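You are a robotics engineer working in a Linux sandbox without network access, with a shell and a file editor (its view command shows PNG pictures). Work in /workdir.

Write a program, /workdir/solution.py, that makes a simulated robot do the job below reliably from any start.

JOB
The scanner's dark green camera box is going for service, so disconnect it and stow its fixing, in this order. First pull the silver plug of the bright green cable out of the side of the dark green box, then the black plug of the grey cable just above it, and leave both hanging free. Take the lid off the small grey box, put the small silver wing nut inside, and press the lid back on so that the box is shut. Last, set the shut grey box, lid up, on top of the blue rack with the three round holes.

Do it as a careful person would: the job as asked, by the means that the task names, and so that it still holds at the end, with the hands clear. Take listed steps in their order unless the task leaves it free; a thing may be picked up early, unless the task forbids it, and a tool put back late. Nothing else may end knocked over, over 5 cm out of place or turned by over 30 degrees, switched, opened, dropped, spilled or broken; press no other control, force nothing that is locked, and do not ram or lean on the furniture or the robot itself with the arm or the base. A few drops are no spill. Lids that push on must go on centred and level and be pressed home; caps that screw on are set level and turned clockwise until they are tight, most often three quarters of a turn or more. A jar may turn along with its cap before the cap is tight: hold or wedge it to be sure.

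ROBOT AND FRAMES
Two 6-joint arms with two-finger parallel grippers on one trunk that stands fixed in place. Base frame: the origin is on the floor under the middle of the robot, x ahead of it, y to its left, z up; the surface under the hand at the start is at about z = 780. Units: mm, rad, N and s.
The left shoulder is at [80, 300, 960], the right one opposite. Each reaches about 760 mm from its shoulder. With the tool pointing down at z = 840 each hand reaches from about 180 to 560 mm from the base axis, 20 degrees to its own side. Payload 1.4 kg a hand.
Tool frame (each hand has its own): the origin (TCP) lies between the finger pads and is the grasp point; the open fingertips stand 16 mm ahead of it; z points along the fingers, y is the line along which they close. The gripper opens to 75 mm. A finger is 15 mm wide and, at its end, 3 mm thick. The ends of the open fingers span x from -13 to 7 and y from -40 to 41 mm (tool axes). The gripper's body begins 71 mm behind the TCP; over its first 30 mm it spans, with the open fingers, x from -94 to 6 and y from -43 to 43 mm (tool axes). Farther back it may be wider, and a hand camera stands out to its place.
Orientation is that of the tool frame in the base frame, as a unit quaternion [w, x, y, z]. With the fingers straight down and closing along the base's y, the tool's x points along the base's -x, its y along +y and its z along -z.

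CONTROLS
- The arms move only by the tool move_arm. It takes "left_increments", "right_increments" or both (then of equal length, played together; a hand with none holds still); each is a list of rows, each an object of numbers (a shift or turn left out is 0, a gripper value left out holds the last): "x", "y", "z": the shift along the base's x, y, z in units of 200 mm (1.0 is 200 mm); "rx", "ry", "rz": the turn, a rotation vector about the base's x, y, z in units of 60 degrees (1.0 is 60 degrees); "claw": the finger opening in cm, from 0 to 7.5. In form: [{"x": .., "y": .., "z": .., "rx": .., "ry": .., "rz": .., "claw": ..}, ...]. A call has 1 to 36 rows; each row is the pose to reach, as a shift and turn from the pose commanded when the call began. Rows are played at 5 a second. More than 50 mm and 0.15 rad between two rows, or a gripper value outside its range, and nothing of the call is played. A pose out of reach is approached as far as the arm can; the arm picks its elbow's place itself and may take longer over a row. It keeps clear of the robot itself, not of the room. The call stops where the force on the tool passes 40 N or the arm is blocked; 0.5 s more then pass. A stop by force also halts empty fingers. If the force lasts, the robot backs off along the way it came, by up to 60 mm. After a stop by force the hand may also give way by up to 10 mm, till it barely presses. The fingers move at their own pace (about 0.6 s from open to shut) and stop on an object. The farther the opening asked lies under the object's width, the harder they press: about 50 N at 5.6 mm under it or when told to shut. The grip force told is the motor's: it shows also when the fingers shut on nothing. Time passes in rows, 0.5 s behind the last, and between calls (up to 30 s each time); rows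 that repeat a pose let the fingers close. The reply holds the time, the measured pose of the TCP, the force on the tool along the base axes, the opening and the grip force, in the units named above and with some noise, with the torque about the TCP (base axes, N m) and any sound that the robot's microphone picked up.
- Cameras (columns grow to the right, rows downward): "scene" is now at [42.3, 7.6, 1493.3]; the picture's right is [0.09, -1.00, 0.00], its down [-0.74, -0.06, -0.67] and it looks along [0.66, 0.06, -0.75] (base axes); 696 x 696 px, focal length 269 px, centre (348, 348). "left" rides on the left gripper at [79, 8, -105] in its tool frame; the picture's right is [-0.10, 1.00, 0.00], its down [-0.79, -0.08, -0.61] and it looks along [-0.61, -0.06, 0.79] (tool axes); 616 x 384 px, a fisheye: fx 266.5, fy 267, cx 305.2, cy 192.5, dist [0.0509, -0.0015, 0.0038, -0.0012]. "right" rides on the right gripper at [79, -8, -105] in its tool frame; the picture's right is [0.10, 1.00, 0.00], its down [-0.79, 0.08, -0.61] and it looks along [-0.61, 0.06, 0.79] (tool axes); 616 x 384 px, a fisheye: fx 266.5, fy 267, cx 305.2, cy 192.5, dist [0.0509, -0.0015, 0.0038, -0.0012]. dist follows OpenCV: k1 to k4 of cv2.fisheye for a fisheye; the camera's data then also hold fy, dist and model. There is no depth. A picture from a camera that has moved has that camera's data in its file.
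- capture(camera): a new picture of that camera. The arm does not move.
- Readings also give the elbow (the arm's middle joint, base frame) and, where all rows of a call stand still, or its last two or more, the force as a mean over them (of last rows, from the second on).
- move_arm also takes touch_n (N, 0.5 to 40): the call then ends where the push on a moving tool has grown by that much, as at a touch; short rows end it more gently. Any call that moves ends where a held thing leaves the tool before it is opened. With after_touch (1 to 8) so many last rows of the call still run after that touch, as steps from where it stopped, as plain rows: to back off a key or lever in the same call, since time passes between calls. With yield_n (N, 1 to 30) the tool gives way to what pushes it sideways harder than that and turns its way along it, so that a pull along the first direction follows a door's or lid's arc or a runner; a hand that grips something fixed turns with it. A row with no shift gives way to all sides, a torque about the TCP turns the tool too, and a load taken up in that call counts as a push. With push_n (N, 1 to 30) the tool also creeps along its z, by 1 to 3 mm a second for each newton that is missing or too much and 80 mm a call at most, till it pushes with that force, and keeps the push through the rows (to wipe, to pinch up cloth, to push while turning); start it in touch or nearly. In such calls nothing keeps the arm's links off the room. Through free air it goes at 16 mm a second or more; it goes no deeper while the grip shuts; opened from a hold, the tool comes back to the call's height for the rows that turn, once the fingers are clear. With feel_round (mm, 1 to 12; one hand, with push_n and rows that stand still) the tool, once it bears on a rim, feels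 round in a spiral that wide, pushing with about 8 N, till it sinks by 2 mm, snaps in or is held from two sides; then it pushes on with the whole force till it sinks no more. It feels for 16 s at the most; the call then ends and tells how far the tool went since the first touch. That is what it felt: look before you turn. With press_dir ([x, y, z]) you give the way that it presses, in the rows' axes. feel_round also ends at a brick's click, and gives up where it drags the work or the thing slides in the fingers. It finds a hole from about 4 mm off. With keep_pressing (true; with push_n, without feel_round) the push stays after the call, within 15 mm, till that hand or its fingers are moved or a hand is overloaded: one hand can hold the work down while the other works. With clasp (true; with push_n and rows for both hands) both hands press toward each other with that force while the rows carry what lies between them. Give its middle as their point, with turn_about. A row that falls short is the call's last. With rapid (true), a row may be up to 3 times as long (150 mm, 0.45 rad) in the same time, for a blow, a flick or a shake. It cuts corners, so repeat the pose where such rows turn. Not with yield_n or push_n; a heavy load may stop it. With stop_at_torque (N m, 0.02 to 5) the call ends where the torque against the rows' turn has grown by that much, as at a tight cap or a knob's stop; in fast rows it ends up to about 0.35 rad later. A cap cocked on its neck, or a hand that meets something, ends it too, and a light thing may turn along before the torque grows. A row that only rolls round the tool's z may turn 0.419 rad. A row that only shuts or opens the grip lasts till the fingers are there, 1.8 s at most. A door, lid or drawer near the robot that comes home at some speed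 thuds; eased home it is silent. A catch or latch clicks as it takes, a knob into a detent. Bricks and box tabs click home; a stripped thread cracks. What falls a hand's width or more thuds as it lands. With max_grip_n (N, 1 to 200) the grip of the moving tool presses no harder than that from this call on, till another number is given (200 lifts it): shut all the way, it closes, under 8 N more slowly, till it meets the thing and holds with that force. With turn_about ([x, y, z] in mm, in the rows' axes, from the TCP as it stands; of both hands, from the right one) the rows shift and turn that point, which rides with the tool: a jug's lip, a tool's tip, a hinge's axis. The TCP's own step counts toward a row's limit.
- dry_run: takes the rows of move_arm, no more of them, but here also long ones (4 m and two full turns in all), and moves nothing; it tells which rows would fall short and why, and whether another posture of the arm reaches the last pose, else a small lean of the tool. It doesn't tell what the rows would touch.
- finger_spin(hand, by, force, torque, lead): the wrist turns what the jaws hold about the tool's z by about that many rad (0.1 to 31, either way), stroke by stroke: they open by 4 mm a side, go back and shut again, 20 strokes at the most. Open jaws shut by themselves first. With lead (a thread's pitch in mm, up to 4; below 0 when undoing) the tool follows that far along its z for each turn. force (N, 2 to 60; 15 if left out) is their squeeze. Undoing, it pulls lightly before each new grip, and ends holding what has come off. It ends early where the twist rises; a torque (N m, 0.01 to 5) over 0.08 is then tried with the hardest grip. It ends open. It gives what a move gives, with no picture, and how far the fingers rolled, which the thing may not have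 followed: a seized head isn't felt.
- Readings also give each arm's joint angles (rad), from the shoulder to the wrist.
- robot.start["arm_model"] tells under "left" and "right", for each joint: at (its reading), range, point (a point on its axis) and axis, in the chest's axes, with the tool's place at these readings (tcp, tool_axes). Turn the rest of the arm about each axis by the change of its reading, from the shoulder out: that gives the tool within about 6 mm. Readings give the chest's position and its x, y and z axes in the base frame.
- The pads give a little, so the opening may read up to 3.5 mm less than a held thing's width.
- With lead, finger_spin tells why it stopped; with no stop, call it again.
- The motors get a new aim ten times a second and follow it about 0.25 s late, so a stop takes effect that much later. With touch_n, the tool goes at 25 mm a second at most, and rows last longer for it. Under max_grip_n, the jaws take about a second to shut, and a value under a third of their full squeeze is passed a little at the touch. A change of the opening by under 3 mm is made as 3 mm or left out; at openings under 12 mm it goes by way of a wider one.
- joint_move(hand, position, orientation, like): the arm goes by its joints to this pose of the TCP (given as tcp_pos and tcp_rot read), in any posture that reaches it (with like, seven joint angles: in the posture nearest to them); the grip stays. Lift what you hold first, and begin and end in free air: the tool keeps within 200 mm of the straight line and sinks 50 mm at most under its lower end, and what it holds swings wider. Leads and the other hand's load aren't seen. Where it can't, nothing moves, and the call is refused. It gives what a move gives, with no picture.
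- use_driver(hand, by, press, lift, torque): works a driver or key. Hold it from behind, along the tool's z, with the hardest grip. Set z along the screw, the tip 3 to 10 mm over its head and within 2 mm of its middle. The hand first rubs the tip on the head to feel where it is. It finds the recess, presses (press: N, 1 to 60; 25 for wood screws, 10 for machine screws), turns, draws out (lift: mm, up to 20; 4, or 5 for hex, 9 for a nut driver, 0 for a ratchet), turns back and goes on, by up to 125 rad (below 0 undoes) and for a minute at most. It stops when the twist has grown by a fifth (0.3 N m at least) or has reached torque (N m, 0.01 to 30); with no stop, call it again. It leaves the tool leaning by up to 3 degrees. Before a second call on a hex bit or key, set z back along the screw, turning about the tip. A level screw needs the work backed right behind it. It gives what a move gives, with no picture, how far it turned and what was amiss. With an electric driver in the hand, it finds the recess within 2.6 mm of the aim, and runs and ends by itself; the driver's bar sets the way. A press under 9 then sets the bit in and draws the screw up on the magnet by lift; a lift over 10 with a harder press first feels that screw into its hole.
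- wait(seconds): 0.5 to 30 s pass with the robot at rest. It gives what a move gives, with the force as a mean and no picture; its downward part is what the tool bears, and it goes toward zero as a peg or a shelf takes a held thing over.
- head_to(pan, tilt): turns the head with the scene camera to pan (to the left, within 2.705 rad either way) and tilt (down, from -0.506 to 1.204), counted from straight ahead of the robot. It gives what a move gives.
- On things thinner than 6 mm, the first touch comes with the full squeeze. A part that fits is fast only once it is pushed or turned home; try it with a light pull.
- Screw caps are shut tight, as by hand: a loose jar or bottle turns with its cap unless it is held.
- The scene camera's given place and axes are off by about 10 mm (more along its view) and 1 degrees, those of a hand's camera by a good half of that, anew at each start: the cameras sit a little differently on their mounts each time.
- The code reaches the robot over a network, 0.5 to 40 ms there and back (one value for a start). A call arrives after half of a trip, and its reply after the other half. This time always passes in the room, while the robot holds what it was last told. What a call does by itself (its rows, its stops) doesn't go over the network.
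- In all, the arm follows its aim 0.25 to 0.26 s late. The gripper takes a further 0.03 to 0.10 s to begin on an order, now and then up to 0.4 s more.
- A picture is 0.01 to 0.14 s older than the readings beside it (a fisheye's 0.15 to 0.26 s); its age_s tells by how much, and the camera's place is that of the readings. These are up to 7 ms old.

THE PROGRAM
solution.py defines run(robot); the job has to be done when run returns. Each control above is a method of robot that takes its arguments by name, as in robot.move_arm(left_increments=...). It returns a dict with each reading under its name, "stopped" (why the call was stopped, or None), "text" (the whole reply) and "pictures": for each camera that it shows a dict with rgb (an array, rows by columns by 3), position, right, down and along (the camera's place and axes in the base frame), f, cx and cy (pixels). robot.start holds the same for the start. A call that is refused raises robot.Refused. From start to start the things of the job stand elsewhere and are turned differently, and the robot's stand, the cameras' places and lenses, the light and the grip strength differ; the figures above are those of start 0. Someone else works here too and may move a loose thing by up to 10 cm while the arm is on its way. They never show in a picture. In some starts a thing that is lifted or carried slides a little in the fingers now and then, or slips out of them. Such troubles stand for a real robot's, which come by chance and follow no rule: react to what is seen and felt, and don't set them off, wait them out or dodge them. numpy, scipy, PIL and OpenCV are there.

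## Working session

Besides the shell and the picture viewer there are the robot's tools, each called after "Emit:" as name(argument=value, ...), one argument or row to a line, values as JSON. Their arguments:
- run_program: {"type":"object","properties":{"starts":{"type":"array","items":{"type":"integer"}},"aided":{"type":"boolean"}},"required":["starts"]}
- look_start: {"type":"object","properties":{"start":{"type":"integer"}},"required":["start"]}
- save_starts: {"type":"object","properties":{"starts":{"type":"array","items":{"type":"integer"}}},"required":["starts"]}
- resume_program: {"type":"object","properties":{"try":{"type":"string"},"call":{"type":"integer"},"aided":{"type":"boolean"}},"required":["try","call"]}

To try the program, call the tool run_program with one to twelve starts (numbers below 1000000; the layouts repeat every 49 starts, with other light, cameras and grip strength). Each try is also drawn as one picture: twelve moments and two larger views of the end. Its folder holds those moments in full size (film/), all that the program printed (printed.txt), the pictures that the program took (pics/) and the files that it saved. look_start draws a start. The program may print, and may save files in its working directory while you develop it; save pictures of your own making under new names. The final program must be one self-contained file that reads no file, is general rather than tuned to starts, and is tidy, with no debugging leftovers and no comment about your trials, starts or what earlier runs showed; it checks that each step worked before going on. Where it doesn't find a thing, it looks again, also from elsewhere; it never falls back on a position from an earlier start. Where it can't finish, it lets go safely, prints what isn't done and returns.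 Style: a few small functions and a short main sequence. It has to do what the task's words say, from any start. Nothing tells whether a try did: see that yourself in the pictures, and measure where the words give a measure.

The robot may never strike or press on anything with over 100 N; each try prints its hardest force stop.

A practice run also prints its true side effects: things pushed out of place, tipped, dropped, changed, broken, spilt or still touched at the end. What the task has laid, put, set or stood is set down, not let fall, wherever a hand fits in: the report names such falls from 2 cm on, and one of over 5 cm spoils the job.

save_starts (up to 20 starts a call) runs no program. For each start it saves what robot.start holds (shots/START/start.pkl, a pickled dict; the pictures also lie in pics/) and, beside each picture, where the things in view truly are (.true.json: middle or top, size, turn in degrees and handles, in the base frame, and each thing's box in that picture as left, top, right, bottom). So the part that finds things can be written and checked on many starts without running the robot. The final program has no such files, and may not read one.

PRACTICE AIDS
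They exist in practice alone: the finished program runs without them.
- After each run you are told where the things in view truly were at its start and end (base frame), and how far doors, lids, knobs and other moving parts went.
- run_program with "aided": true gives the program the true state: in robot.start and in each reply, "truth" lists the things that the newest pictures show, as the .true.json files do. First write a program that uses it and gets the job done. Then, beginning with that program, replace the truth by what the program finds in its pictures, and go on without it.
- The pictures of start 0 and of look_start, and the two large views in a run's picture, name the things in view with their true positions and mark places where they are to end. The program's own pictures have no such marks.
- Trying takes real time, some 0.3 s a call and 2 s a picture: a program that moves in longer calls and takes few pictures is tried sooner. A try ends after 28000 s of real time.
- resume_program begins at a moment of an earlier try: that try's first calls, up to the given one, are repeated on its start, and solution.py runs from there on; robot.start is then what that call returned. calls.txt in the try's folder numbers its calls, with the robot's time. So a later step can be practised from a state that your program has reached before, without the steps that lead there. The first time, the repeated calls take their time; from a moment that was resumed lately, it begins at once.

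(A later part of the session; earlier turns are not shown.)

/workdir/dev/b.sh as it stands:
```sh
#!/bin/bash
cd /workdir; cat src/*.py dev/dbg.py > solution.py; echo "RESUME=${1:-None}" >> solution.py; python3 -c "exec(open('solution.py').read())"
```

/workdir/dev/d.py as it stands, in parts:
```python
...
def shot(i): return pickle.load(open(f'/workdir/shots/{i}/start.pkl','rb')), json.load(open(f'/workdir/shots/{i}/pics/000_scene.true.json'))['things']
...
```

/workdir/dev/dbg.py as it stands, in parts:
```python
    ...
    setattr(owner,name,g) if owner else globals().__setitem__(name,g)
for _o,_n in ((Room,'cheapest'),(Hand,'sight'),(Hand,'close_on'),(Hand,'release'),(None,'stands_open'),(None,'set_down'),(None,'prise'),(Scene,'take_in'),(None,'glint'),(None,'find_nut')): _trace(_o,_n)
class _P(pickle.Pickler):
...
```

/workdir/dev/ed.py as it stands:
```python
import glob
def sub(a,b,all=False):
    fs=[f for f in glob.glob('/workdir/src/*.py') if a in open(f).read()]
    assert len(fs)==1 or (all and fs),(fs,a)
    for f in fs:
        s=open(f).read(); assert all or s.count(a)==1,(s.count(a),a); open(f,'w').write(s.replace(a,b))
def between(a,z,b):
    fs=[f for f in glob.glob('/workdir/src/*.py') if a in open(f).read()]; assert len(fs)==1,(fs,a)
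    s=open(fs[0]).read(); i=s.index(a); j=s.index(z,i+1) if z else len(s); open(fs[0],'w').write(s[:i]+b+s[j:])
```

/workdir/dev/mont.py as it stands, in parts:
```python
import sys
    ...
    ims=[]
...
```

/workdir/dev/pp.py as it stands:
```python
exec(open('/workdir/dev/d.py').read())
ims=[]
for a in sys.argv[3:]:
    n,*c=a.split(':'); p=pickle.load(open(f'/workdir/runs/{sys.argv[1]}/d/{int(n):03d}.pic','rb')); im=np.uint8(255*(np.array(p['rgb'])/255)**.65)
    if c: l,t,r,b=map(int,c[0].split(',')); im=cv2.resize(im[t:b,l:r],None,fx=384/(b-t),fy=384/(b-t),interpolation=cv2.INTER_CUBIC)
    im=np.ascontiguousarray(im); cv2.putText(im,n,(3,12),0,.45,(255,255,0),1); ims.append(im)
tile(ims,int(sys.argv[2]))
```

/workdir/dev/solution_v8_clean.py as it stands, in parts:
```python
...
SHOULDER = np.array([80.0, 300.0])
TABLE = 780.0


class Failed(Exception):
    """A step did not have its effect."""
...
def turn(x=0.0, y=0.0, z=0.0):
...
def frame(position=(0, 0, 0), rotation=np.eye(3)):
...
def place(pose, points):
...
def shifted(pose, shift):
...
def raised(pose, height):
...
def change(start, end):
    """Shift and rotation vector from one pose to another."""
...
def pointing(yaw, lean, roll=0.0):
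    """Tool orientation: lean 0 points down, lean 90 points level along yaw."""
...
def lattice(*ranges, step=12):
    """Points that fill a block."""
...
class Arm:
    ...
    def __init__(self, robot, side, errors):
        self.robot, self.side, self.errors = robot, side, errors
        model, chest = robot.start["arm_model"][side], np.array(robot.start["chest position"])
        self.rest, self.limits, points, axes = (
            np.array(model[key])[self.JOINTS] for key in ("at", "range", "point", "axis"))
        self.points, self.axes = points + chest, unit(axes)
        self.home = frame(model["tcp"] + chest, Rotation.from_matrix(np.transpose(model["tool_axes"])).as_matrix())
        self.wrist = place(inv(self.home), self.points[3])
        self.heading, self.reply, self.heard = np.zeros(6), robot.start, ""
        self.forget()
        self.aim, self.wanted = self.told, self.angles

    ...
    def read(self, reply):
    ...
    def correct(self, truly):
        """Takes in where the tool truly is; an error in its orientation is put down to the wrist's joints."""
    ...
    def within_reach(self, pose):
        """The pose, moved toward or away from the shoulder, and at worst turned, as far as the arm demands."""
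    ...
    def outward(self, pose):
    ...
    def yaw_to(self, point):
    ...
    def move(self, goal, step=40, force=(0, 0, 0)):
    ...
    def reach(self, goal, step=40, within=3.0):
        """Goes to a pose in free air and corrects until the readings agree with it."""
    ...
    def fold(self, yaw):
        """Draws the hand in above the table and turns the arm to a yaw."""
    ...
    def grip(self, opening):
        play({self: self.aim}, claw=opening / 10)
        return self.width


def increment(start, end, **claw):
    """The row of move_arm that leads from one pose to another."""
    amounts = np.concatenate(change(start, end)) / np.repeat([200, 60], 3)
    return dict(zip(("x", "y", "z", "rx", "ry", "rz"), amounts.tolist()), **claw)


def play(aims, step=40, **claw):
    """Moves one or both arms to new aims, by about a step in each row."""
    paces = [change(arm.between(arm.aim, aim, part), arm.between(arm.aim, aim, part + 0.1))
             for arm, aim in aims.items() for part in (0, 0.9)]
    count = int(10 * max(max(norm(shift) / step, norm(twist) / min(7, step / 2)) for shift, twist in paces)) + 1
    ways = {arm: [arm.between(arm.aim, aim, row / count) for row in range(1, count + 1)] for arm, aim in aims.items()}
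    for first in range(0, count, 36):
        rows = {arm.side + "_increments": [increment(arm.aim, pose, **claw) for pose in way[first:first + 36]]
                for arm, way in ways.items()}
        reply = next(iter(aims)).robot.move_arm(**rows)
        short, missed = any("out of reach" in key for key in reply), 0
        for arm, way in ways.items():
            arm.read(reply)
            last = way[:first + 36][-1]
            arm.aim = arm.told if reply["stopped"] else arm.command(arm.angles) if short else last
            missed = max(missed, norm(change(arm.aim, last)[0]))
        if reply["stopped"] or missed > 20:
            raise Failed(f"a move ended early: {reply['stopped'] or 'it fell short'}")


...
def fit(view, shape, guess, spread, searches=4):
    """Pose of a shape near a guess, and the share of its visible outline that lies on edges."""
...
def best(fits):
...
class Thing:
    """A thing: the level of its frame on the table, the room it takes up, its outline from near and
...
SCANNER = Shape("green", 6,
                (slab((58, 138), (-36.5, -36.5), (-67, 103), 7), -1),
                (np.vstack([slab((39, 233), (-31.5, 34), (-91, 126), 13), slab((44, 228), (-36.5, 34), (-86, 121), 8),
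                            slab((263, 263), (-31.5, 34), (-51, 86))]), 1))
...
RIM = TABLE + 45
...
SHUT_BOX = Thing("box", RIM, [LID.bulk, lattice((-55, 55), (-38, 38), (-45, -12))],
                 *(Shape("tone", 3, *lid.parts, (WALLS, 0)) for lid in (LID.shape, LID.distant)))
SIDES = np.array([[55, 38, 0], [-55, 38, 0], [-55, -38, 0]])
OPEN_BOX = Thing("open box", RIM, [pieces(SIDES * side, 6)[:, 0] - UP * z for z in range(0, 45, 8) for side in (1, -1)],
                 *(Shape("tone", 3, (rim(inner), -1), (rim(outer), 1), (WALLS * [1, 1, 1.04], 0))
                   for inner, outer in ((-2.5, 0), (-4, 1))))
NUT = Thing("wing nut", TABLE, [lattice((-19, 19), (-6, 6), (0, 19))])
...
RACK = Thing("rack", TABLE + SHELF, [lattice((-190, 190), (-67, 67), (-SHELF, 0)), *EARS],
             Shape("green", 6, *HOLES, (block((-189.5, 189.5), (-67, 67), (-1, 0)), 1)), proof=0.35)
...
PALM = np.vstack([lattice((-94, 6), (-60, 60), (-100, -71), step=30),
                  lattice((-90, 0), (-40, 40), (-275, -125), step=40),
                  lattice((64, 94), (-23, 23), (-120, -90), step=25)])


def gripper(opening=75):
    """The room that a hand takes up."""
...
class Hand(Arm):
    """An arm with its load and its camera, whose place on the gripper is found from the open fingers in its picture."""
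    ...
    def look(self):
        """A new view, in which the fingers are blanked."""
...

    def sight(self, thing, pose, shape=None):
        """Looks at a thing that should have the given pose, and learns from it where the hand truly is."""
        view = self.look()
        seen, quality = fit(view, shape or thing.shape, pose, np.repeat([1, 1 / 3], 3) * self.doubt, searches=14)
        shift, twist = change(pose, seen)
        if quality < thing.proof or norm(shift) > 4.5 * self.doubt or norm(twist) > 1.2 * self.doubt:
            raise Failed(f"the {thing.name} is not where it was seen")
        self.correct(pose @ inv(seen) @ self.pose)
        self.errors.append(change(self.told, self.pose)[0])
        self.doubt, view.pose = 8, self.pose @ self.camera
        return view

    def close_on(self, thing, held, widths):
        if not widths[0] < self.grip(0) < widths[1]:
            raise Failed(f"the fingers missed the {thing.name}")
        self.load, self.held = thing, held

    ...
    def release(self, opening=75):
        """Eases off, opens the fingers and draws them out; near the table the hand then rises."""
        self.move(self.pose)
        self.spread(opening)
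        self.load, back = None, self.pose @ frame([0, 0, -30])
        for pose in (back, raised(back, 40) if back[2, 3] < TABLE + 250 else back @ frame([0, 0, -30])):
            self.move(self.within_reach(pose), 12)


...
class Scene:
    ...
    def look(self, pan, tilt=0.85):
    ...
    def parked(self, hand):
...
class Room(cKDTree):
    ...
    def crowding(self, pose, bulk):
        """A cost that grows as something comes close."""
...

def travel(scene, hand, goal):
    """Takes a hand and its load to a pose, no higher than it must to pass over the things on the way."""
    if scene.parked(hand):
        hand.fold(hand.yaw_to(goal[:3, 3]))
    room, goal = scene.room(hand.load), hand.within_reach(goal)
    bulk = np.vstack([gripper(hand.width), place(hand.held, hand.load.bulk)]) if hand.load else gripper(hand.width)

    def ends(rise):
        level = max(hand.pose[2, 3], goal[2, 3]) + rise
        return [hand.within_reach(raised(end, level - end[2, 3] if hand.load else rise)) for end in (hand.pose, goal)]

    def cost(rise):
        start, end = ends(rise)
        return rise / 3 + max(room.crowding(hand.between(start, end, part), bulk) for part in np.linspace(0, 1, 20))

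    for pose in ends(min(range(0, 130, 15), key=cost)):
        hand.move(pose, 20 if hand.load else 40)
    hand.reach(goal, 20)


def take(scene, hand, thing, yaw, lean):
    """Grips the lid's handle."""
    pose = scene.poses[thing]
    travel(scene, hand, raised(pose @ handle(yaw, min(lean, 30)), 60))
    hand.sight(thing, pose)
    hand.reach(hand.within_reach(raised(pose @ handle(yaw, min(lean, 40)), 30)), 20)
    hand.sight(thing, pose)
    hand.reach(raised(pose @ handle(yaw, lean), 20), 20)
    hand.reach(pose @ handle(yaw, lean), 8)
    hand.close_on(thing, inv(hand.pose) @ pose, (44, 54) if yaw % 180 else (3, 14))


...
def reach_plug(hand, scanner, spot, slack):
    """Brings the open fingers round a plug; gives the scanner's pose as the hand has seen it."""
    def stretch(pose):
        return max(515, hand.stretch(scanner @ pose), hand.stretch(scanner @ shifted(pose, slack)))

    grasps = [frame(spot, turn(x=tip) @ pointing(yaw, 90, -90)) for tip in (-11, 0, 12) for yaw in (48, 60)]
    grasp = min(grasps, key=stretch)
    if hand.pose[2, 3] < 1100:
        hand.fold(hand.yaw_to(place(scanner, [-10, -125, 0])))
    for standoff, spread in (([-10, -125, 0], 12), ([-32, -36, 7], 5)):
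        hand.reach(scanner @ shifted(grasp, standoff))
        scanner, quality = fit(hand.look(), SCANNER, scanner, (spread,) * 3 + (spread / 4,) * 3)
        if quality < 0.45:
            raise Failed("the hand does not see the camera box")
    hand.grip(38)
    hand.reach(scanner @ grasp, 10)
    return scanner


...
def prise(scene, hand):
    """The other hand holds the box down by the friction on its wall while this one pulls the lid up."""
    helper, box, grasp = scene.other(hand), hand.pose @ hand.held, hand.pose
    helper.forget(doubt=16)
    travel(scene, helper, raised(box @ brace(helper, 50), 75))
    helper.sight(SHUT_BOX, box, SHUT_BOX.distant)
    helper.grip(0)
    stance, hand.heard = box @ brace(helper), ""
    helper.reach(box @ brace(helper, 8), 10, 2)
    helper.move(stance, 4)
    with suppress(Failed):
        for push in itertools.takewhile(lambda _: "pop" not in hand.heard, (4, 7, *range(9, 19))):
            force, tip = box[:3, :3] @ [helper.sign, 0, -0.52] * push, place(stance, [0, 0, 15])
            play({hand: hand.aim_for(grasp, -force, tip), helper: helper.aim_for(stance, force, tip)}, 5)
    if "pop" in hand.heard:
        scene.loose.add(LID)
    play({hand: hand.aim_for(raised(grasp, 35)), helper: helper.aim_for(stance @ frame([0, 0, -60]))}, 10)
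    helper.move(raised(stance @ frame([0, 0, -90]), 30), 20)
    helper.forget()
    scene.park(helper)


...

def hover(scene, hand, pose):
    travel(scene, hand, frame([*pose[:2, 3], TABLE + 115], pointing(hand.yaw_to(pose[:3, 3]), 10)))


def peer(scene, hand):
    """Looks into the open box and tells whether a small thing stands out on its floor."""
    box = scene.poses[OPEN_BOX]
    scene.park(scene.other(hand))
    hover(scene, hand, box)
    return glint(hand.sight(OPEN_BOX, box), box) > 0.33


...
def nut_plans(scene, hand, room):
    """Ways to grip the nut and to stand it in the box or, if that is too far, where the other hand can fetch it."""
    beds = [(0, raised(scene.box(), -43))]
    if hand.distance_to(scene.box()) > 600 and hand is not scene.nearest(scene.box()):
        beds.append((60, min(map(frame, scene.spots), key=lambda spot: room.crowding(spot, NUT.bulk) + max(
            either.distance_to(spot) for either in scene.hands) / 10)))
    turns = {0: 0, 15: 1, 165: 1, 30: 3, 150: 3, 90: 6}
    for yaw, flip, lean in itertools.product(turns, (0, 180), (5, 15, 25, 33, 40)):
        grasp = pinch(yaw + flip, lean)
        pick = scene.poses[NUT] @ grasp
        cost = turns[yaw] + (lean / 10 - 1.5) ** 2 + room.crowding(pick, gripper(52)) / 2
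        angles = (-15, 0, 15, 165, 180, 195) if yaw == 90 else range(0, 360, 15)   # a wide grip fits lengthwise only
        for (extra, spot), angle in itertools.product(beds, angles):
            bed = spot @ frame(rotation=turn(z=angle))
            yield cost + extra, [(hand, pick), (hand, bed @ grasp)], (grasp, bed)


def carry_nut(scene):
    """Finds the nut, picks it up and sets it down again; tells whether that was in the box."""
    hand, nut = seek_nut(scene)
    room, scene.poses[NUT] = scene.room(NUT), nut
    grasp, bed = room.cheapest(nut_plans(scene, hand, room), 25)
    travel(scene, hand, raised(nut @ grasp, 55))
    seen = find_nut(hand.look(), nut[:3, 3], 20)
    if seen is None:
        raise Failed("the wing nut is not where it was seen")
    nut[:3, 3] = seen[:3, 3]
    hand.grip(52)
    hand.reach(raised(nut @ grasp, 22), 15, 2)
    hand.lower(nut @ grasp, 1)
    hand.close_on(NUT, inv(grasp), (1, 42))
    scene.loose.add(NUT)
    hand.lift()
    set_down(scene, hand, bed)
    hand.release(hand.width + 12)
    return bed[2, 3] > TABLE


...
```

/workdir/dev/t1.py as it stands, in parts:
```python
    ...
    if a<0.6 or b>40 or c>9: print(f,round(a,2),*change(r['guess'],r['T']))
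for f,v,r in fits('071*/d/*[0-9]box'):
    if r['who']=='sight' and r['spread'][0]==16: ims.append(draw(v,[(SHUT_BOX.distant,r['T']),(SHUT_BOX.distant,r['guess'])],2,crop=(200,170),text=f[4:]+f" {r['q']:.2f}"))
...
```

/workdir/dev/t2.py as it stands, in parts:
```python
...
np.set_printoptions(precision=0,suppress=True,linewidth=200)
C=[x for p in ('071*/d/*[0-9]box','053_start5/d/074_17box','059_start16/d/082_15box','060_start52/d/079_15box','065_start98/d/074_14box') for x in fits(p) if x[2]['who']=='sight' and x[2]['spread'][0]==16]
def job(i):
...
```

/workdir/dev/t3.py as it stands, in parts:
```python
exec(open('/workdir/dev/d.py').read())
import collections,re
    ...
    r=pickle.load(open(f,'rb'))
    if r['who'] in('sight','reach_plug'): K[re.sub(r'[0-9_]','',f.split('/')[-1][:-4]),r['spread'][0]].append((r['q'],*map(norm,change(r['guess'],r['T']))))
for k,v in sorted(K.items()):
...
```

```bash
cd /workdir; python - <<'EOF'
import sys; sys.path.insert(0,'dev')
from ed import *
between('    def sight(self, thing','        self.correct(pose @ inv(seen)','''    def match(self, view, shape, pose, doubt, enough):
        """Fits a shape near a pose; until the fit is good enough, also as if the wrist were bent off its reading."""
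        wrist, fits = self.pose @ frame(self.wrist), []
        for bend in sorted(itertools.product((0, doubt / 2, -doubt / 2), repeat=2), key=norm):
            if best(fits)[1] < enough:
                guess = wrist @ frame(rotation=turn(*bend)) @ inv(wrist) @ pose
                fits.append(fit(view, shape, guess, np.repeat([doubt, doubt / 3], 3), searches=4 if fits else 12))
        return best(fits)

    def sight(self, thing, pose):
        """Looks at a thing that should have the given pose, and learns from it where the hand truly is."""
        view = self.look()
        seen, quality = self.match(view, thing.shape, pose, self.doubt, min(thing.proof + 0.22, 0.72))
        shift, twist = change(pose, seen)
        if quality < thing.proof or norm(shift) > 6 * self.doubt or norm(twist) > 1.2 * self.doubt:
            raise Failed(f"the {thing.name} is not where it was seen")
''')
sub('''SIDES = np.array(''','''HELD_BOX = Thing("held box", RIM, [SHUT_BOX.bulk], SHUT_BOX.distant, proof=0.62)
SIDES = np.array(''')
sub('helper.sight(SHUT_BOX, box, SHUT_BOX.distant)','helper.sight(HELD_BOX, box)')
sub('''    for standoff, spread in (([-10, -125, 0], 12), ([-32, -36, 7], 5)):''','''    for standoff, doubt in (([-10, -125, 0], 12), ([-32, -36, 7], 5)):''')
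sub('fit(hand.look(), SCANNER, scanner, (spread,) * 3 + (spread / 4,) * 3)','hand.match(hand.look(), SCANNER, scanner, doubt, 0.6)')
# wrist clearance
sub('''                  lattice((-90, 0), (-40, 40), (-275, -125), step=40),
''','''                  lattice((-90, 0), (-40, 40), (-275, -125), step=40),
                  lattice((-130, -130), (-35, 35), (-275, -165), step=25),
''')
between('def travel(scene','def take(scene','''def travel(scene, hand, goal):
    """Takes a hand and its load to a pose, rising and drawing in as far as it must to pass the things on the way."""
    if scene.parked(hand):
        hand.fold(hand.yaw_to(goal[:3, 3]))
    room, goal = scene.room(hand.load), hand.within_reach(goal)
    bulk = np.vstack([gripper(hand.width), place(hand.held, hand.load.bulk)]) if hand.load else gripper(hand.width)

    def route(rise, inward):
        level = max(hand.pose[2, 3], goal[2, 3]) + rise
        start, end = (hand.within_reach(raised(pose, level - pose[2, 3] if hand.load else rise))
                      for pose in (hand.pose, goal))
        detour = [hand.within_reach(shifted(pose, -inward * hand.outward(pose))) for pose in (start, end) if inward]
        stops = [start, *detour, end]
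        way = [hand.between(*leg, part) for leg in zip(stops, stops[1:]) for part in np.linspace(0, 1, 20)]
        return rise / 3 + inward / 12 + max(room.crowding(pose, bulk) for pose in way), stops

    routes = [route(rise, inward) for rise in range(0, 130, 15) for inward in (0, 70)]
    for pose in min(routes, key=lambda costed: costed[0])[1]:
        hand.move(pose, 20 if hand.load else 40)
    hand.reach(goal, 20)


''')
between('def hover(scene','def peer(','''def hover(scene, hand, pose):
    """Holds the hand above a place, leaning only as far as it must to keep the wrist clear."""
    room, above = scene.room(), np.array([*pose[:2, 3], TABLE + 115])
    stances = {lean: hand.within_reach(frame(above, pointing(hand.yaw_to(above), lean))) for lean in (10, 20, 30, 40)}
    travel(scene, hand, stances[min(stances, key=lambda lean: lean / 2 + room.crowding(stances[lean], PALM))])


''')
sub('''        cost = turns[yaw] + (lean / 10 - 1.5) ** 2 + room.crowding(pick, gripper(52)) / 2
''','''        cost = (turns[yaw] + (lean / 10 - 1.5) ** 2
                + room.crowding(pick, gripper(52)) / 2 + room.crowding(raised(pick, 60), PALM))
''')
# gentle grip
sub('''        self.heading, self.reply, self.heard = np.zeros(6), robot.start, ""
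''','''        self.heading, self.reply, self.heard, self.squeeze = np.zeros(6), robot.start, "", FULL_GRIP
''')
sub('TABLE = 780.0\n','TABLE = 780.0\nFULL_GRIP = 200\n')
sub('play({self: self.aim}, claw=opening / 10)','play({self: self.aim}, opening=opening, max_grip_n=self.squeeze)')
between('def increment(start','    paces = ','''def increment(start, end, opening):
    """The row of move_arm that leads from one pose to another."""
    amounts = np.concatenate(change(start, end)) / np.repeat([200, 60], 3)
    claw = {} if opening is None else {"claw": opening / 10}
    return dict(zip(("x", "y", "z", "rx", "ry", "rz"), amounts.tolist()), **claw)


def play(aims, step=40, opening=None, **options):
    """Moves one or both arms to new aims, by about a step in each row."""
''')
sub('increment(arm.aim, pose, **claw)','increment(arm.aim, pose, opening)')
sub('robot.move_arm(**rows)','robot.move_arm(**rows, **options)')
sub('''    def close_on(self, thing, held, widths):
''','''    def close_on(self, thing, held, widths, squeeze=FULL_GRIP):
        self.squeeze = squeeze
''')
sub('self.load, back = None, self.pose @ frame([0, 0, -30])','self.load, self.squeeze, back = None, FULL_GRIP, self.pose @ frame([0, 0, -30])')
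sub('hand.close_on(NUT, inv(grasp), (1, 42))','hand.close_on(NUT, inv(grasp), (1, 42), squeeze=16)')
EOF
cat > dev/t4.py <<'EOF'
exec(open('/workdir/dev/d.py').read())
from multiprocessing import Pool
import collections,re
class R: start=shot(0)[0]
H={s:Hand(R,s,[np.zeros(3)]) for s in('left','right')}
SH={('box',16):(HELD_BOX.shape,.72,.62),('box',12):(SHUT_BOX.shape,.70,.48),('openbox',12):(OPEN_BOX.shape,.70,.48),('rack',12):(RACK.shape,.57,.35),('scanner',12):(SCANNER,.6,.45)}
K=collections.defaultdict(list)
for f in sorted(glob.glob('/workdir/runs/06*/d/*.pkl')):
    r=pickle.load(open(f,'rb'))
    if r['who'] in('sight','reach_plug'):
        k=re.sub(r'[0-9_]','',f.split('/')[-1][:-4]),int(r['spread'][0])
        if k in SH and r['q']>SH[k][1]: K[k].append(f[14:-4])
rng=np.random.default_rng(1)
J=[(k,f,rng.uniform(0,6.28),rng.uniform(6,11)) for k in K for f in rng.choice(K[k],24 if k[1]==16 else 12,replace=False)]
J+=[(('box',16),x[0],0,0) for p in ('071*/d/*[0-9]box','053_start5/d/074_17box','059_start16/d/082_15box','060_start52/d/079_15box','065_start98/d/074_14box') for x in fits(p) if x[2]['who']=='sight' and x[2]['spread'][0]==16]
def job(j):
    k,f,a,m=j; _,v,r=next(fits(f)); h=H['left']; h.pose=v.pose@inv(h.camera); w=h.pose@frame(h.wrist); sh,en,pr=SH[k]
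    g=w@frame(rotation=turn(m*np.cos(a),m*np.sin(a)))@inv(w)@shifted(r['T'],np.random.default_rng(int(a*99)).normal(size=3)*7) if m else r['guess']
    t=time.time(); n=h.match(v,sh,g,k[1],en); t=time.time()-t
    if not m: return ('real',f,round(n[1],2),change(g,n[0])[0].round(),round(t))
    o=fit(v,sh,g,r['spread'],searches=4 if k[0]=='scanner' else 14)
    c=lambda x,p:'rej' if x[1]<p else 'ok' if norm(change(x[0],r['T'])[0])<8 else 'WRONG%.2f'%x[1]
    return k,c(o,min(pr,.48))[:5],c(n,pr)
with Pool(2) as p: O=p.map(job,J,1)
for o in O:
    if o[0]=='real': print(*o[1:])
for k in K: print(k,'old',dict(collections.Counter(o[1] for o in O if o[0]==k)),'new',dict(collections.Counter(o[2] for o in O if o[0]==k)))
EOF
OMP_NUM_THREADS=1 timeout 570 python dev/t4.py
```

```text
071_start43/d/073_15box 0.8 [-16. -30.  50.] 5
071_start43/d/142_24box 0.78 [-17. -29.  51.] 6
071_start43/d/236_33box 0.73 [-18. -27.  53.] 5
071_start43/d/312_44box 0.8 [-18. -30.  50.] 6
071_start43/d/380_53box 0.82 [-19. -30.  49.] 5
071_start612345/d/070_14box 0.85 [  8. -14.  10.] 0
071_start92/d/072_15box 0.79 [-15. -32.  52.] 5
071_start92/d/146_24box 0.8 [-16. -29.  52.] 5
071_start92/d/241_33box 0.77 [-19. -27.  52.] 6
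071_start92/d/374_48box 0.78 [-20. -25.  53.] 5
053_start5/d/074_17box 0.77 [ 8.  2. -2.] 2
059_start16/d/082_15box 0.68 [ 7. -5. -7.] 8
060_start52/d/079_15box 0.82 [  0. -35.  32.] 2
065_start98/d/074_14box 0.74 [10. -0. -6.] 3
('box', 12) old {'ok': 12} new {'ok': 12}
('box', 16) old {'ok': 22, 'WRONG': 1, 'rej': 1} new {'ok': 24}
('openbox', 12) old {'ok': 9, 'WRONG': 1, 'rej': 2} new {'ok': 11, 'WRONG0.80': 1}
('rack', 12) old {'WRONG': 5, 'ok': 6, 'rej': 1} new {'WRONG0.61': 1, 'ok': 9, 'WRONG0.67': 1, 'WRONG0.68': 1}
('scanner', 12) old {'ok': 10, 'rej': 2} new {'ok': 12}
```

```bash
cd /workdir; sed -i "s/for _o,_n in ((Room,'cheapest'),/for _o,_n in ((None,'hover'),(Room,'cheapest'),/" dev/dbg.py; dev/b.sh; awk 'length>120' src/*.py; cat dev/r.sh
```

```text
#!/bin/bash
for d in /workdir/runs/$1_start*; do echo -n "== ${d##*start}: "; grep -h "note\|FAILED\|END\|glint\|BRACE\|REL\|sight rack\|shelve_box rack\|DROP" $d/log.txt | grep -v "^.*\]   sight" | sed -E 's/ +/ /g; s/ [0-9]+s\]/]/; s/.*note None (pop|snap) \[\]/\1/; s/.*BRACE ([0-9]+).*/B\1/; s/.*glint .*-> /g/; s/; the commanded pose is now the measured one//; s/stopped in row//; s/.*REL //; s/.*fit (sight|shelve_box) rack q=([^ ]*) (\[[^]]*\]).*/rack \2 \3/; s/FAILED Failed\((.*)\) \[.*/F \1/; s/a move ended early: //; s/the force on the tool passed.*stop\)/FORCE/; s/\.[0-9]?([] ])/\1/g; s/-0/0/g' | cut -c1-110 | tr '\n' ' '; echo; done
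```

Emit:
run_program(
  starts=[92,43,612345,1207,107,16],
  aided=true,
)

```text
start 92: the program ran to its end; ended at 435 s after 302 calls; force stops 0; side effects: none; picture: runs/077_start92/film.png
truly, at the start (base frame, mm): data plug middle [650.0, 226.0, 1226.0], turned -120.0 degrees; trigger plug middle [659.0, 231.0, 1268.0], turned -120.0 degrees; parts box middle [460.0, -109.0, 802.0], turned -90.0 degrees; wing nut middle [490.0, 31.0, 790.0], turned 167.0 degrees; blue component rack middle [606.0, -132.0, 830.0], turned -92.0 degrees; parts box lid middle [460.0, 341.0, 835.0], turned -90.0 degrees; parts box middle [460.0, 341.0, 802.0], turned -90.0 degrees; parts box lid middle [460.0, -109.0, 835.0], turned -90.0 degrees; black scanner lead middle [762.0, 447.0, 937.0]; spray can button middle [655.0, 615.0, 927.0], slid to -0.0 (shut 0.0, open 4.0); matting spray can middle [655.0, 615.0, 848.0], turned -90.0 degrees; black link cable middle [707.0, 389.0, 1161.0]; green data cable middle [654.0, 291.0, 1241.0]
truly, at the end (base frame, mm): data plug middle [653.0, 245.0, 1178.0], turned -128.0 degrees; trigger plug middle [656.0, 250.0, 1233.0], turned -124.0 degrees; parts box middle [601.0, -193.0, 848.0], turned -62.0 degrees; wing nut middle [592.0, -195.0, 840.0], turned -150.0 degrees; blue component rack middle [606.0, -132.0, 830.0], turned -92.0 degrees; gauge block middle [420.0, 770.0, 794.0], turned -85.0 degrees; parts box lid middle [460.0, 341.0, 835.0], turned -90.0 degrees
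truly, parts that move: spray can button slides from 0 (shut) to 4 (open) mm: -0 at the start, -0 to -0 on the way, -0 at the end; camera box data socket slides from 0 (shut) to 0 (open) mm: -0 at the start, -0 to -0 on the way, 0 at the end; camera box trigger socket slides from 0 (shut) to 0 (open) mm: 0 at the start, 0 to 0 on the way, 0 at the end
Could not take the lid off the box: a move ended early: stopped in row 6 (right hand): the held thing left the tool; the commanded pose is now the measured one
The job is done.

start 43: the program ran to its end; ended at 792 s after 407 calls; force stops 2, the hardest at 40 N; side effects: none; picture: runs/077_start43/film.png
truly, at the start (base frame, mm): data plug middle [650.0, 226.0, 1226.0], turned -120.0 degrees; trigger plug middle [659.0, 231.0, 1268.0], turned -120.0 degrees; parts box middle [460.0, -109.0, 802.0], turned -90.0 degrees; wing nut middle [490.0, 31.0, 790.0], turned 167.0 degrees; blue component rack middle [606.0, -132.0, 830.0], turned -92.0 degrees; parts box lid middle [460.0, 341.0, 835.0], turned -90.0 degrees; parts box middle [460.0, 341.0, 802.0], turned -90.0 degrees; parts box lid middle [460.0, -109.0, 835.0], turned -90.0 degrees; black scanner lead middle [762.0, 447.0, 937.0]; spray can button middle [655.0, 615.0, 927.0], slid to -0.0 (shut 0.0, open 4.0); matting spray can middle [655.0, 615.0, 848.0], turned -90.0 degrees; black link cable middle [707.0, 389.0, 1161.0]; green data cable middle [654.0, 291.0, 1241.0]
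truly, at the end (base frame, mm): data plug middle [652.0, 246.0, 1177.0], turned -129.0 degrees; trigger plug middle [657.0, 252.0, 1230.0], turned -125.0 degrees; parts box middle [435.0, -121.0, 802.0], turned -45.0 degrees; wing nut middle [467.0, -71.0, 786.0], turned -169.0 degrees; blue component rack middle [606.0, -132.0, 830.0], turned -92.0 degrees; gauge block middle [420.0, 770.0, 794.0], turned -85.0 degrees; gauge block tray middle [420.0, 835.0, 784.0], turned -90.0 degrees
truly, parts that move: spray can button slides from 0 (shut) to 4 (open) mm: -0 at the start, -0 to -0 on the way, -0 at the end; camera box data socket slides from 0 (shut) to 0 (open) mm: -0 at the start, -0 to -0 on the way, 0 at the end; camera box trigger socket slides from 0 (shut) to 0 (open) mm: 0 at the start, 0 to 0 on the way, 0 at the end; bench scale tare button slides from 0 (shut) to 2 (open) mm: -0 at the start, -0 to -0 on the way, -0 at the end; calibrate key slides from 0 (shut) to 3 (open) mm: -0 at the start, -0 to -0 on the way, -0 at the end; scan key slides from 0 (shut) to 3 (open) mm: -0 at the start, -0 to -0 on the way, -0 at the end; light key slides from 0 (shut) to 3 (open) mm: -0 at the start, -0 to -0 on the way, -0 at the end
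Could not put the wing nut in the box: a move ended early: stopped in row 7 (right hand): the held thing left the tool; the commanded pose is now the measured one
Could not put the wing nut in the box: the wing nut is not to be seen
Could not put the wing nut in the box: a move ended early: stopped in row 1 (left hand): the force on the tool passed its limit at 40 N (the readings are from after the stop); the commanded pose is now the measured one
Could not let go: a move ended early: stopped in row 4 (left hand): the force on the tool passed its limit at 40 N (the readings are from after the stop); the commanded pose is now the measured one
Could not put the wing nut in the box: the wing nut is not where it was seen
Could not put the wing nut in the box: the wing nut is not to be seen
Not done: put the wing nut in the box; press the lid on; set the box on the rack

start 612345: the program ran to its end; ended at 522 s after 395 calls; force stops 0; side effects: none; picture: runs/077_start612345/film.png
truly, at the start (base frame, mm): data plug middle [600.0, 226.0, 1226.0], turned -120.0 degrees; trigger plug middle [609.0, 231.0, 1268.0], turned -120.0 degrees; parts box middle [410.0, -10.0, 802.0], turned -90.0 degrees; wing nut middle [538.0, 142.0, 790.0], turned -28.0 degrees; blue component rack middle [633.0, -108.0, 830.0], turned 86.0 degrees; parts box lid middle [410.0, 440.0, 835.0], turned -90.0 degrees; parts box middle [410.0, 440.0, 802.0], turned -90.0 degrees; parts box lid middle [410.0, -10.0, 835.0], turned -90.0 degrees; black scanner lead middle [712.0, 447.0, 937.0]; spray can button middle [605.0, 615.0, 927.0], slid to -0.0 (shut 0.0, open 4.0); matting spray can middle [605.0, 615.0, 848.0], turned -90.0 degrees; black link cable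 middle [657.0, 389.0, 1161.0]; green data cable middle [604.0, 291.0, 1241.0]; camera box data socket middle [629.0, 209.0, 1226.0], slid to -0.0 (shut 0.0, open 0.0); grey trigger cable middle [604.0, 282.0, 1270.0]
truly, at the end (base frame, mm): data plug middle [603.0, 245.0, 1178.0], turned -128.0 degrees; trigger plug middle [605.0, 248.0, 1235.0], turned -125.0 degrees; parts box middle [635.0, -171.0, 848.0], turned -54.0 degrees; wing nut middle [623.0, -181.0, 840.0], turned 35.0 degrees; blue component rack middle [633.0, -108.0, 830.0], turned 86.0 degrees; parts box lid middle [410.0, 440.0, 835.0], turned -90.0 degrees; parts box middle [410.0, 440.0, 802.0], turned -90.0 degrees; gauge block tray middle [370.0, 835.0, 784.0], turned -90.0 degrees
truly, parts that move: spray can button slides from 0 (shut) to 4 (open) mm: -0 at the start, -0 to -0 on the way, -0 at the end; camera box data socket slides from 0 (shut) to 0 (open) mm: -0 at the start, -0 to -0 on the way, 0 at the end; camera box trigger socket slides from 0 (shut) to 0 (open) mm: 0 at the start, 0 to 0 on the way, 0 at the end
Could not put the wing nut in the box: a move ended early: stopped in row 5 (left hand): the held thing left the tool; the commanded pose is now the measured one
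Could not put the wing nut in the box: a move ended early: stopped in row 1 (right hand): the held thing left the tool; the commanded pose is now the measured one
The job is done.

start 1207: the program ran to its end; ended at 405 s after 271 calls; force stops 0; side effects: none; picture: runs/077_start1207/film.png
truly, at the start (base frame, mm): data plug middle [700.0, 226.0, 1226.0], turned -120.0 degrees; trigger plug middle [709.0, 231.0, 1268.0], turned -120.0 degrees; parts box middle [510.0, 21.0, 802.0], turned -90.0 degrees; wing nut middle [599.0, 234.0, 790.0], turned -140.0 degrees; blue component rack middle [639.0, -178.0, 830.0], turned 172.0 degrees; parts box lid middle [510.0, 471.0, 835.0], turned -90.0 degrees; parts box middle [510.0, 471.0, 802.0], turned -90.0 degrees; parts box lid middle [510.0, 21.0, 835.0], turned -90.0 degrees; black scanner lead middle [812.0, 447.0, 937.0]; matting spray can middle [705.0, 615.0, 848.0], turned -90.0 degrees; spray can button middle [705.0, 615.0, 927.0], slid to -0.0 (shut 0.0, open 4.0)
truly, at the end (base frame, mm): data plug middle [703.0, 245.0, 1178.0], turned -129.0 degrees; trigger plug middle [705.0, 249.0, 1229.0], turned -129.0 degrees; parts box middle [585.0, -167.0, 848.0], turned -129.0 degrees; blue component rack middle [639.0, -178.0, 830.0], turned 171.0 degrees
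truly, parts that move: spray can button slides from 0 (shut) to 4 (open) mm: -0 at the start, -0 to -0 on the way, -0 at the end; camera box data socket slides from 0 (shut) to 0 (open) mm: -0 at the start, -0 to -0 on the way, 0 at the end; camera box trigger socket slides from 0 (shut) to 0 (open) mm: 0 at the start, 0 to 0 on the way, 0 at the end
The job is done.

start 107: the program ran to its end; ended at 388 s after 258 calls; force stops 0; side effects: none; picture: runs/077_start107/film.png
truly, at the start (base frame, mm): data plug middle [550.0, 226.0, 1226.0], turned -120.0 degrees; trigger plug middle [559.0, 231.0, 1268.0], turned -120.0 degrees; parts box middle [439.0, -50.0, 802.0], turned -90.0 degrees; wing nut middle [432.0, 56.0, 790.0], turned 63.0 degrees; blue component rack middle [739.0, -214.0, 830.0], turned -92.0 degrees; parts box lid middle [439.0, 400.0, 835.0], turned -90.0 degrees; parts box middle [439.0, 400.0, 802.0], turned -90.0 degrees; parts box lid middle [439.0, -50.0, 835.0], turned -90.0 degrees; black scanner lead middle [662.0, 447.0, 937.0]; black link cable middle [607.0, 389.0, 1161.0]; spray can button middle [555.0, 615.0, 927.0], slid to -0.0 (shut 0.0, open 4.0); matting spray can middle [555.0, 615.0, 848.0], turned -90.0 degrees; green data cable middle [554.0, 291.0, 1241.0]; camera box data socket middle [579.0, 209.0, 1226.0], slid to -0.0 (shut 0.0, open 0.0); grey trigger cable middle [554.0, 282.0, 1270.0]; camera box trigger socket middle [587.0, 215.0, 1268.0], slid to 0.0 (shut 0.0, open 0.0)
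truly, at the end (base frame, mm): data plug middle [552.0, 245.0, 1178.0], turned -129.0 degrees; trigger plug middle [556.0, 251.0, 1231.0], turned -125.0 degrees; parts box middle [735.0, -272.0, 848.0], turned -3.0 degrees; blue component rack middle [739.0, -214.0, 830.0], turned -92.0 degrees; sponge middle [410.0, 780.0, 796.0]; parts box lid middle [439.0, 400.0, 835.0], turned -90.0 degrees; parts box middle [439.0, 400.0, 802.0], turned -90.0 degrees
truly, parts that move: spray can button slides from 0 (shut) to 4 (open) mm: -0 at the start, -0 to -0 on the way, -0 at the end; camera box data socket slides from 0 (shut) to 0 (open) mm: -0 at the start, -0 to -0 on the way, 0 at the end; camera box trigger socket slides from 0 (shut) to 0 (open) mm: 0 at the start, 0 to 0 on the way, 0 at the end; turning ring rack turns from 0 (shut) to 180 (open) degrees: -0 at the start, -0 to -0 on the way, -0 at the end
The job is done.

start 16: the program ran to its end; ended at 446 s after 305 calls; force stops 0; side effects: none; picture: runs/077_start16/film.png
truly, at the start (base frame, mm): data plug middle [650.0, 276.0, 1226.0], turned -120.0 degrees; trigger plug middle [659.0, 281.0, 1268.0], turned -120.0 degrees; parts box middle [460.0, -136.0, 802.0], turned -90.0 degrees; wing nut middle [518.0, -110.0, 790.0], turned 90.0 degrees; blue component rack middle [717.0, -244.0, 830.0], turned 74.0 degrees; parts box lid middle [460.0, 314.0, 835.0], turned -90.0 degrees; parts box middle [460.0, 314.0, 802.0], turned -90.0 degrees; parts box lid middle [460.0, -136.0, 835.0], turned -90.0 degrees; black scanner lead middle [762.0, 497.0, 937.0]; black link cable middle [707.0, 439.0, 1161.0]; green data cable middle [654.0, 341.0, 1241.0]; camera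 box data socket middle [679.0, 259.0, 1226.0], slid to -0.0 (shut 0.0, open 0.0)
truly, at the end (base frame, mm): data plug middle [653.0, 295.0, 1178.0], turned -128.0 degrees; trigger plug middle [656.0, 300.0, 1230.0], turned -128.0 degrees; parts box middle [701.0, -303.0, 848.0], turned 172.0 degrees; blue component rack middle [717.0, -244.0, 830.0], turned 74.0 degrees
truly, parts that move: camera box data socket slides from 0 (shut) to 0 (open) mm: -0 at the start, -0 to -0 on the way, 0 at the end; camera box trigger socket slides from 0 (shut) to 0 (open) mm: 0 at the start, 0 to 0 on the way, 0 at the end; spray can button slides from 0 (shut) to 4 (open) mm: -0 at the start, -0 to -0 on the way, -0 at the end; calibrate key slides from 0 (shut) to 3 (open) mm: -0 at the start, -0 to -0 on the way, -0 at the end
The job is done.
```

```bash
cd /workdir; for s in 43 612345 1207 107 16 92; do echo "=== $s"; sed -n '/STEP put the wing/,/STEP press/p' runs/077_start$s/log.txt | grep -E "close_on|FAILED|TRUE.*nut|set_down|hover" | sed -E 's/ +/ /g; s/a move ended early: //; s/; the commanded pose is now the measured one//; s/.stow_nut., .<genexpr>., //' | cut -c1-170 | head -16; done; grep -h "fit match box" runs/077_start{43,92}/log.txt | head -0; grep -h "sight left held" runs/077_start{43,92}/log.txt | cut -c1-150
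```

```text
=== 43
[117 190s] hover right [ 450.6 -129.4 825. ] [ 0. 0. 132.3] -> | now [ 450.4 -129.5 895.6] [ 179.7 9.9 -156.5] w 74.9 
[122 194s] hover right [503.4 20.7 780. ] [0. 0. 1.6] -> | now [451.8 -17. 895.8] [-179.8 10.3 -143.9] w 74.9 
[138 210s] close_on right wing nut [ 3. -0. 18.3] [-166.9 21.5 32.5] (1, 42) -> | now [498.9 24.1 800.9] [ 179.3 25.6 -158.1] w 11.8 
[141 215s] FAILED Failed('stopped in row 7 (right hand): the held thing left the tool') ['carry_nut', 'set_down', 'travel', '_mv', 'move', 'play']
[152 228s] TRUE box [435, -121, 802] -45.0 0 | nut [467, -71, 786] -169.0 90
[157 252s] hover right [ 445.2 -134. 825. ] [ 0. 0. 135.8] -> | now [ 444.7 -133.5 894.8] [ 179.8 10. -156.5] w 74.9 
[170 275s] hover left [ 445.2 -134. 825. ] [ 0. 0. 135.8] -> | now [400.6 -81.6 894.6] [-179.5 10.2 131.4] w 74.9 
[177 285s] hover left [356.7 625.2 780. ] [ 0. 0. 29.9] -> | now [358. 624.8 896.4] [ 179.8 9.8 -132.5] w 74.9 
[196 342s] FAILED Failed('the wing nut is not to be seen') ['carry_nut', 'seek_nut']
[204 372s] hover right [ 444.9 -134. 825. ] [ 0. 0. 135.9] -> | now [ 444. -134. 896.1] [ 180. 9.9 -156.5] w 74.9 
[218 395s] hover left [ 445. -134.1 825. ] [ 0. 0. 135.8] -> | now [397.6 -80.6 893. ] [-179.9 9.4 131.4] w 74.9 
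[227 408s] hover left [357. 625.5 780. ] [ 0. 0. 30.8] -> | now [357.7 625.8 893.1] [-180. 9.9 -132.4] w 74.9 
[248 452s] hover left [ 447.2 -131.4 825. ] [ 0. 0. 136.] -> | now [403.8 -82.6 895.7] [179.9 9.9 131.8] w 74.9 
[259 464s] FAILED Failed('stopped in row 1 (left hand): the force on the tool passed its limit at 40 N (the readings are from after the stop)') ['carry_nut', 'seek_nut', 
[263 468s] FAILED Failed('stopped in row 4 (left hand): the force on the tool passed its limit at 40 N (the readings are from after the stop)') ['let_go', 'release', '_mv
[277 502s] hover right [ 444.9 -134.1 825. ] [ 0. 0. 135.4] -> | now [ 445. -134.1 894.4] [-180. 10. -156.9] w 74.9 
=== 612345
[109 171s] hover left [ 402.1 -231.2 825. ] [ 0. 0. -57.6] -> | now [ 321.5 -105.8 896. ] [179.9 10.4 122.8] w 75.0 
[114 176s] hover left [526.3 148.4 780. ] [0. 0. 6.1] -> | now [526.2 149.5 892.9] [179.9 39.6 162. ] w 75.0 
[127 190s] close_on left wing nut [ 3.8 0. 17.9] [180. 33. 0.] (1, 42) -> | now [508.4 149.7 794.6] [179.6 33.1 151.5] w 11.5 
[130 194s] FAILED Failed('stopped in row 5 (left hand): the held thing left the tool') ['carry_nut', 'set_down', 'travel', '_mv', 'move', 'play']
[141 207s] TRUE nut [499, 174, 785] -42.0 114
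[147 215s] hover right [ 402.1 -231.2 825. ] [ 0. 0. -57.6] -> | now [ 401.2 -230.6 895.4] [-180. 10. -168.3] w 75.0 
[159 232s] hover left [ 402.2 -231.2 825. ] [ 0. 0. -57.6] -> | now [ 320.4 -106.1 892.7] [-179.8 9.7 122.9] w 74.8 
[164 238s] hover left [479.7 179. 780. ] [0. 0. 7.5] -> | now [477.2 180. 893.7] [179.9 29.7 163.8] w 74.8 
[177 252s] close_on left wing nut [ 3. -0. 18.3] [-173.1 24.1 16.5] (1, 42) -> | now [474.3 169.4 799.8] [179.5 26.2 170.3] w 7.3 
[184 261s] set_down left [375. 125. 780.] [ 0. 0. 135.] -> | now [373.2 126.6 799.2] [180. 25.4 150. ] w 7.3 
[194 273s] TRUE nut [407, 125, 785] -28.0 114
[199 281s] hover right [ 402. -231.1 825. ] [ 0. 0. -57.7] -> | now [ 402.2 -231.2 895.4] [-179.8 9.9 -168.5] w 75.0 
[204 286s] hover right [388.6 129.2 780. ] [0. 0. 0.5] -> | now [352. 80.7 896.7] [-179.8 10.1 -127.3] w 75.0 
[222 306s] FAILED Failed('stopped in row 1 (right hand): the held thing left the tool') ['carry_nut', 'close_on', 'grip', 'play']
[232 321s] TRUE nut [413, 126, 791] 6.0 50
[237 328s] hover right [ 402.1 -231.2 825. ] [ 0. 0. -57.7] -> | now [ 399.6 -231.9 894.1] [ 179.7 10. -168.7] w 74.8 
=== 1207
[119 187s] hover left [485.5 130.7 825. ] [ 0. 0. 44.5] -> | now [485.4 130.6 895.3] [-179.9 9.9 158.3] w 74.8 
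[124 191s] hover left [606.1 221.6 780. ] [ 0. 0. 23.7] -> | now [542. 231.9 894.3] [179.7 10.2 171.8] w 74.8 
[140 208s] close_on left wing nut [ 3. 0. 18.3] [-155. 0. 90.] (1, 42) -> | now [599.9 225.1 799.1] [179.8 25.1 126.1] w 37.0 
[151 221s] set_down left [485.5 130.7 782. ] [ 0. 0. 44.5] -> | now [485.5 134.2 802.6] [179.6 25.7 134.4] w 37.0 
[161 233s] TRUE box [487, 142, 802] -133.0 0 | nut [489, 145, 794] -132.0 0
[166 255s] hover left [486.7 130.2 825. ] [ 0. 0. 44.6] -> | now [486.5 129.7 895.7] [-179.9 10. 158.4] w 75.0 
=== 107
[105 178s] hover right [ 400.8 -224.4 825. ] [ 0. 0. -56.2] -> | now [ 402.3 -224.5 896.1] [-180. 10.1 -167.5] w 75.1 
[110 184s] hover right [443.9 65.9 780. ] [ 0. 0. 90.4] -> | now [429.6 51.9 896.7] [ 180. 10. -136.4] w 75.1 
[127 203s] close_on right wing nut [ 1.8 0. 18.8] [-176. -14.5 164.5] (1, 42) -> | now [432.7 76.5 799.6] [ 179.6 15.3 -130.9] w 11.9 
[136 217s] set_down right [ 400.8 -224.4 782. ] [ 0. 0. 48.8] -> | now [ 396.7 -226.2 799.8] [-179.9 15. -146. ] w 11.9 
[146 229s] TRUE box [395, -237, 802] -56.0 0 | nut [390, -241, 794] 36.0 0
[151 241s] hover right [ 401.5 -228.3 825. ] [ 0. 0. -56.5] -> | now [ 401.6 -227.1 895.3] [-180. 10. -168.3] w 74.8 
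=== 16
[118 191s] hover right [438.6 74.5 825. ] [ 0. 0. -136.] -> | now [406.3 43. 897.2] [-179.9 10.1 -135.1] w 74.5 
[123 196s] hover right [ 512.1 -117. 780. ] [ 0. 0. 90.1] -> | now [ 508.3 -120.3 894.5] [-179.8 9.8 -158. ] w 74.5 
[137 211s] close_on right wing nut [ 3. -0. 18.3] [-173.1 -24.1 163.5] (1, 42) -> | now [ 516.1 -119.9 795.9] [ 179.7 25.3 -107.1] w 13.0 
[144 222s] set_down right [438.6 74.5 782. ] [ 0. 0. 59.] -> | now [438.9 74.2 803.8] [ 179.9 26.4 -136. ] w 12.0 
[154 236s] TRUE box [441, 80, 802] -135.0 0 | nut [445, 79, 794] 47.0 0
[159 249s] hover left [440.5 76.6 825. ] [ 0. 0. -136.] -> | now [441.6 75. 896.1] [-179.9 10.5 149.5] w 75.0 
=== 92
[140 226s] hover right [ 427.6 -153.4 825. ] [ 0. 0. -50.4] -> | now [ 428.9 -153.6 895.4] [-179.9 10.1 -158.3] w 74.9 
[145 231s] hover right [491.2 29.6 780. ] [0. 0. 2.1] -> | now [438.9 -9.7 897.2] [-179.9 10.1 -142.5] w 74.9 
[158 246s] close_on right wing nut [ 3. -0. 18.3] [-166.9 21.5 32.5] (1, 42) -> | now [484.4 34.4 800.9] [ 179.1 25.6 -162.2] w 11.7 
[165 256s] set_down right [ 427.6 -153.4 782. ] [ 0. 0. -170.4] -> | now [ 427.7 -154.6 801.7] [-179.7 26. -140.3] w 11.7 
[175 268s] TRUE box [437, -149, 802] -50.0 0 | nut [431, -156, 794] -138.0 0
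[180 280s] hover right [ 431.9 -151.5 825. ] [ 0. 0. -50.] -> | now [ 431. -151.2 894.9] [-179.9 9.9 -158.2] w 74.9 
[79 120s]   sight left held box [ 451.1 -124.3  826.6] [  0.2  -0.1 -47.4] ->  | off [ 22.8  10.9 -32.5] [4.3 6.6 3.8] cpu 5.9
[103 163s]   sight left held box [ 425.6 -149.8  826.3] [  0.1   0.1 -51. ] ->  | off [  8.8  22.7 -31.2] [5.9 7.2 2.4] cpu 6.1
```

```bash
cd /workdir; ls runs/077_start43/d/*.pic | xargs -n1 basename | tr '\n' ' ' | sed 's/.pic//g'; echo; awk '$1>=250 && $1<=263' runs/077_start43/moves.txt | cut -c1-110; rm pics/m1.png; python dev/pp.py 077_start43 3 152:280,320,480,470 159:150,0,470,240 172:150,40,470,280; cat > solution.py <<'EOF'
def run(robot):
    r=robot.move_arm(left_increments=[{'z':-.02}]); print(r['left_tcp_pos'])
    r=robot.move_arm(left_increments=[{'claw':0}]); print(r['left_grip_width'],r['left_gripper_force'])
    for rows in ([{'z':.035*k} for k in range(1,5)],[{'x':-.1*k} for k in range(1,5)]):
        r=robot.move_arm(left_increments=rows); print(r['stopped'],r['left_grip_width'],r['left_gripper_force'])
EOF
```

```text
005 008 028 031 049 056 059 066 079 098 112 119 124 129 152 159 164 172 179 184 188 194 199 206 211 220 229 234 238 250 272 279 284 295 305 310 314 327 337 346 355 362 367 378 389 394 398 404 407 
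251 l 1 0.876 1.009 0.546 1.293 1.560 -0.075 | 391 -95 922 | F 9 -9 2 w 74.9 move _mv travel
252 l 2 0.883 0.597 1.272 0.983 1.562 -0.068 | 345 -44 921 | F 6 -7 2 w 74.9 move _mv travel
253 l 16 -0.504 0.559 1.309 0.960 1.548 -0.152 | 448 518 928 | F 6 3 1 w 74.9 move _mv travel
254 l 2 -0.504 0.970 0.600 1.253 1.545 -0.145 | 511 551 927 | F -11 -7 -4 w 74.9 move _mv travel
255 l 1 -0.506 1.035 0.529 1.250 1.546 -0.147 | 521 558 915 | F -11 -8 -3 w 74.9 move _mv reach
256 l 1 -0.499 1.040 0.553 1.194 1.553 -0.145 | 529 560 908 | F -12 -6 -4 w 74.9 move _mv reach
257 l 1 -0.503 1.054 0.562 1.197 1.548 -0.147 | 526 559 898 | F -5 -4 -6 w 74.9 move _mv reach
258 l 1 -0.504 1.025 0.529 1.162 1.546 -0.147 | 540 567 925 | F -29 -16 -14 w 74.9 move _mv reach
259 l 2 -0.503 1.030 0.572 1.115 1.546 -0.147 | 542 568 911 | F 12 6 2 w 74.9 move _mv reach
260 l 1 -0.503 1.031 0.578 1.189 1.546 -0.145 | 527 559 905 | F -8 -6 -3 w 74.9 move _mv release
261 l 1 -0.503 1.031 0.579 1.190 1.546 -0.147 | 526 559 905 | F -6 -4 -4 w 74.9 grip spread release
262 l 4 -0.501 0.956 0.555 1.211 1.546 -0.147 | 528 559 949 | F -3 -1 -4 w 74.9 move _mv release
263 l 4 -0.504 0.930 0.559 1.176 1.545 -0.147 | 534 564 964 | F 6 3 1 w 74.9 move _mv release
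```

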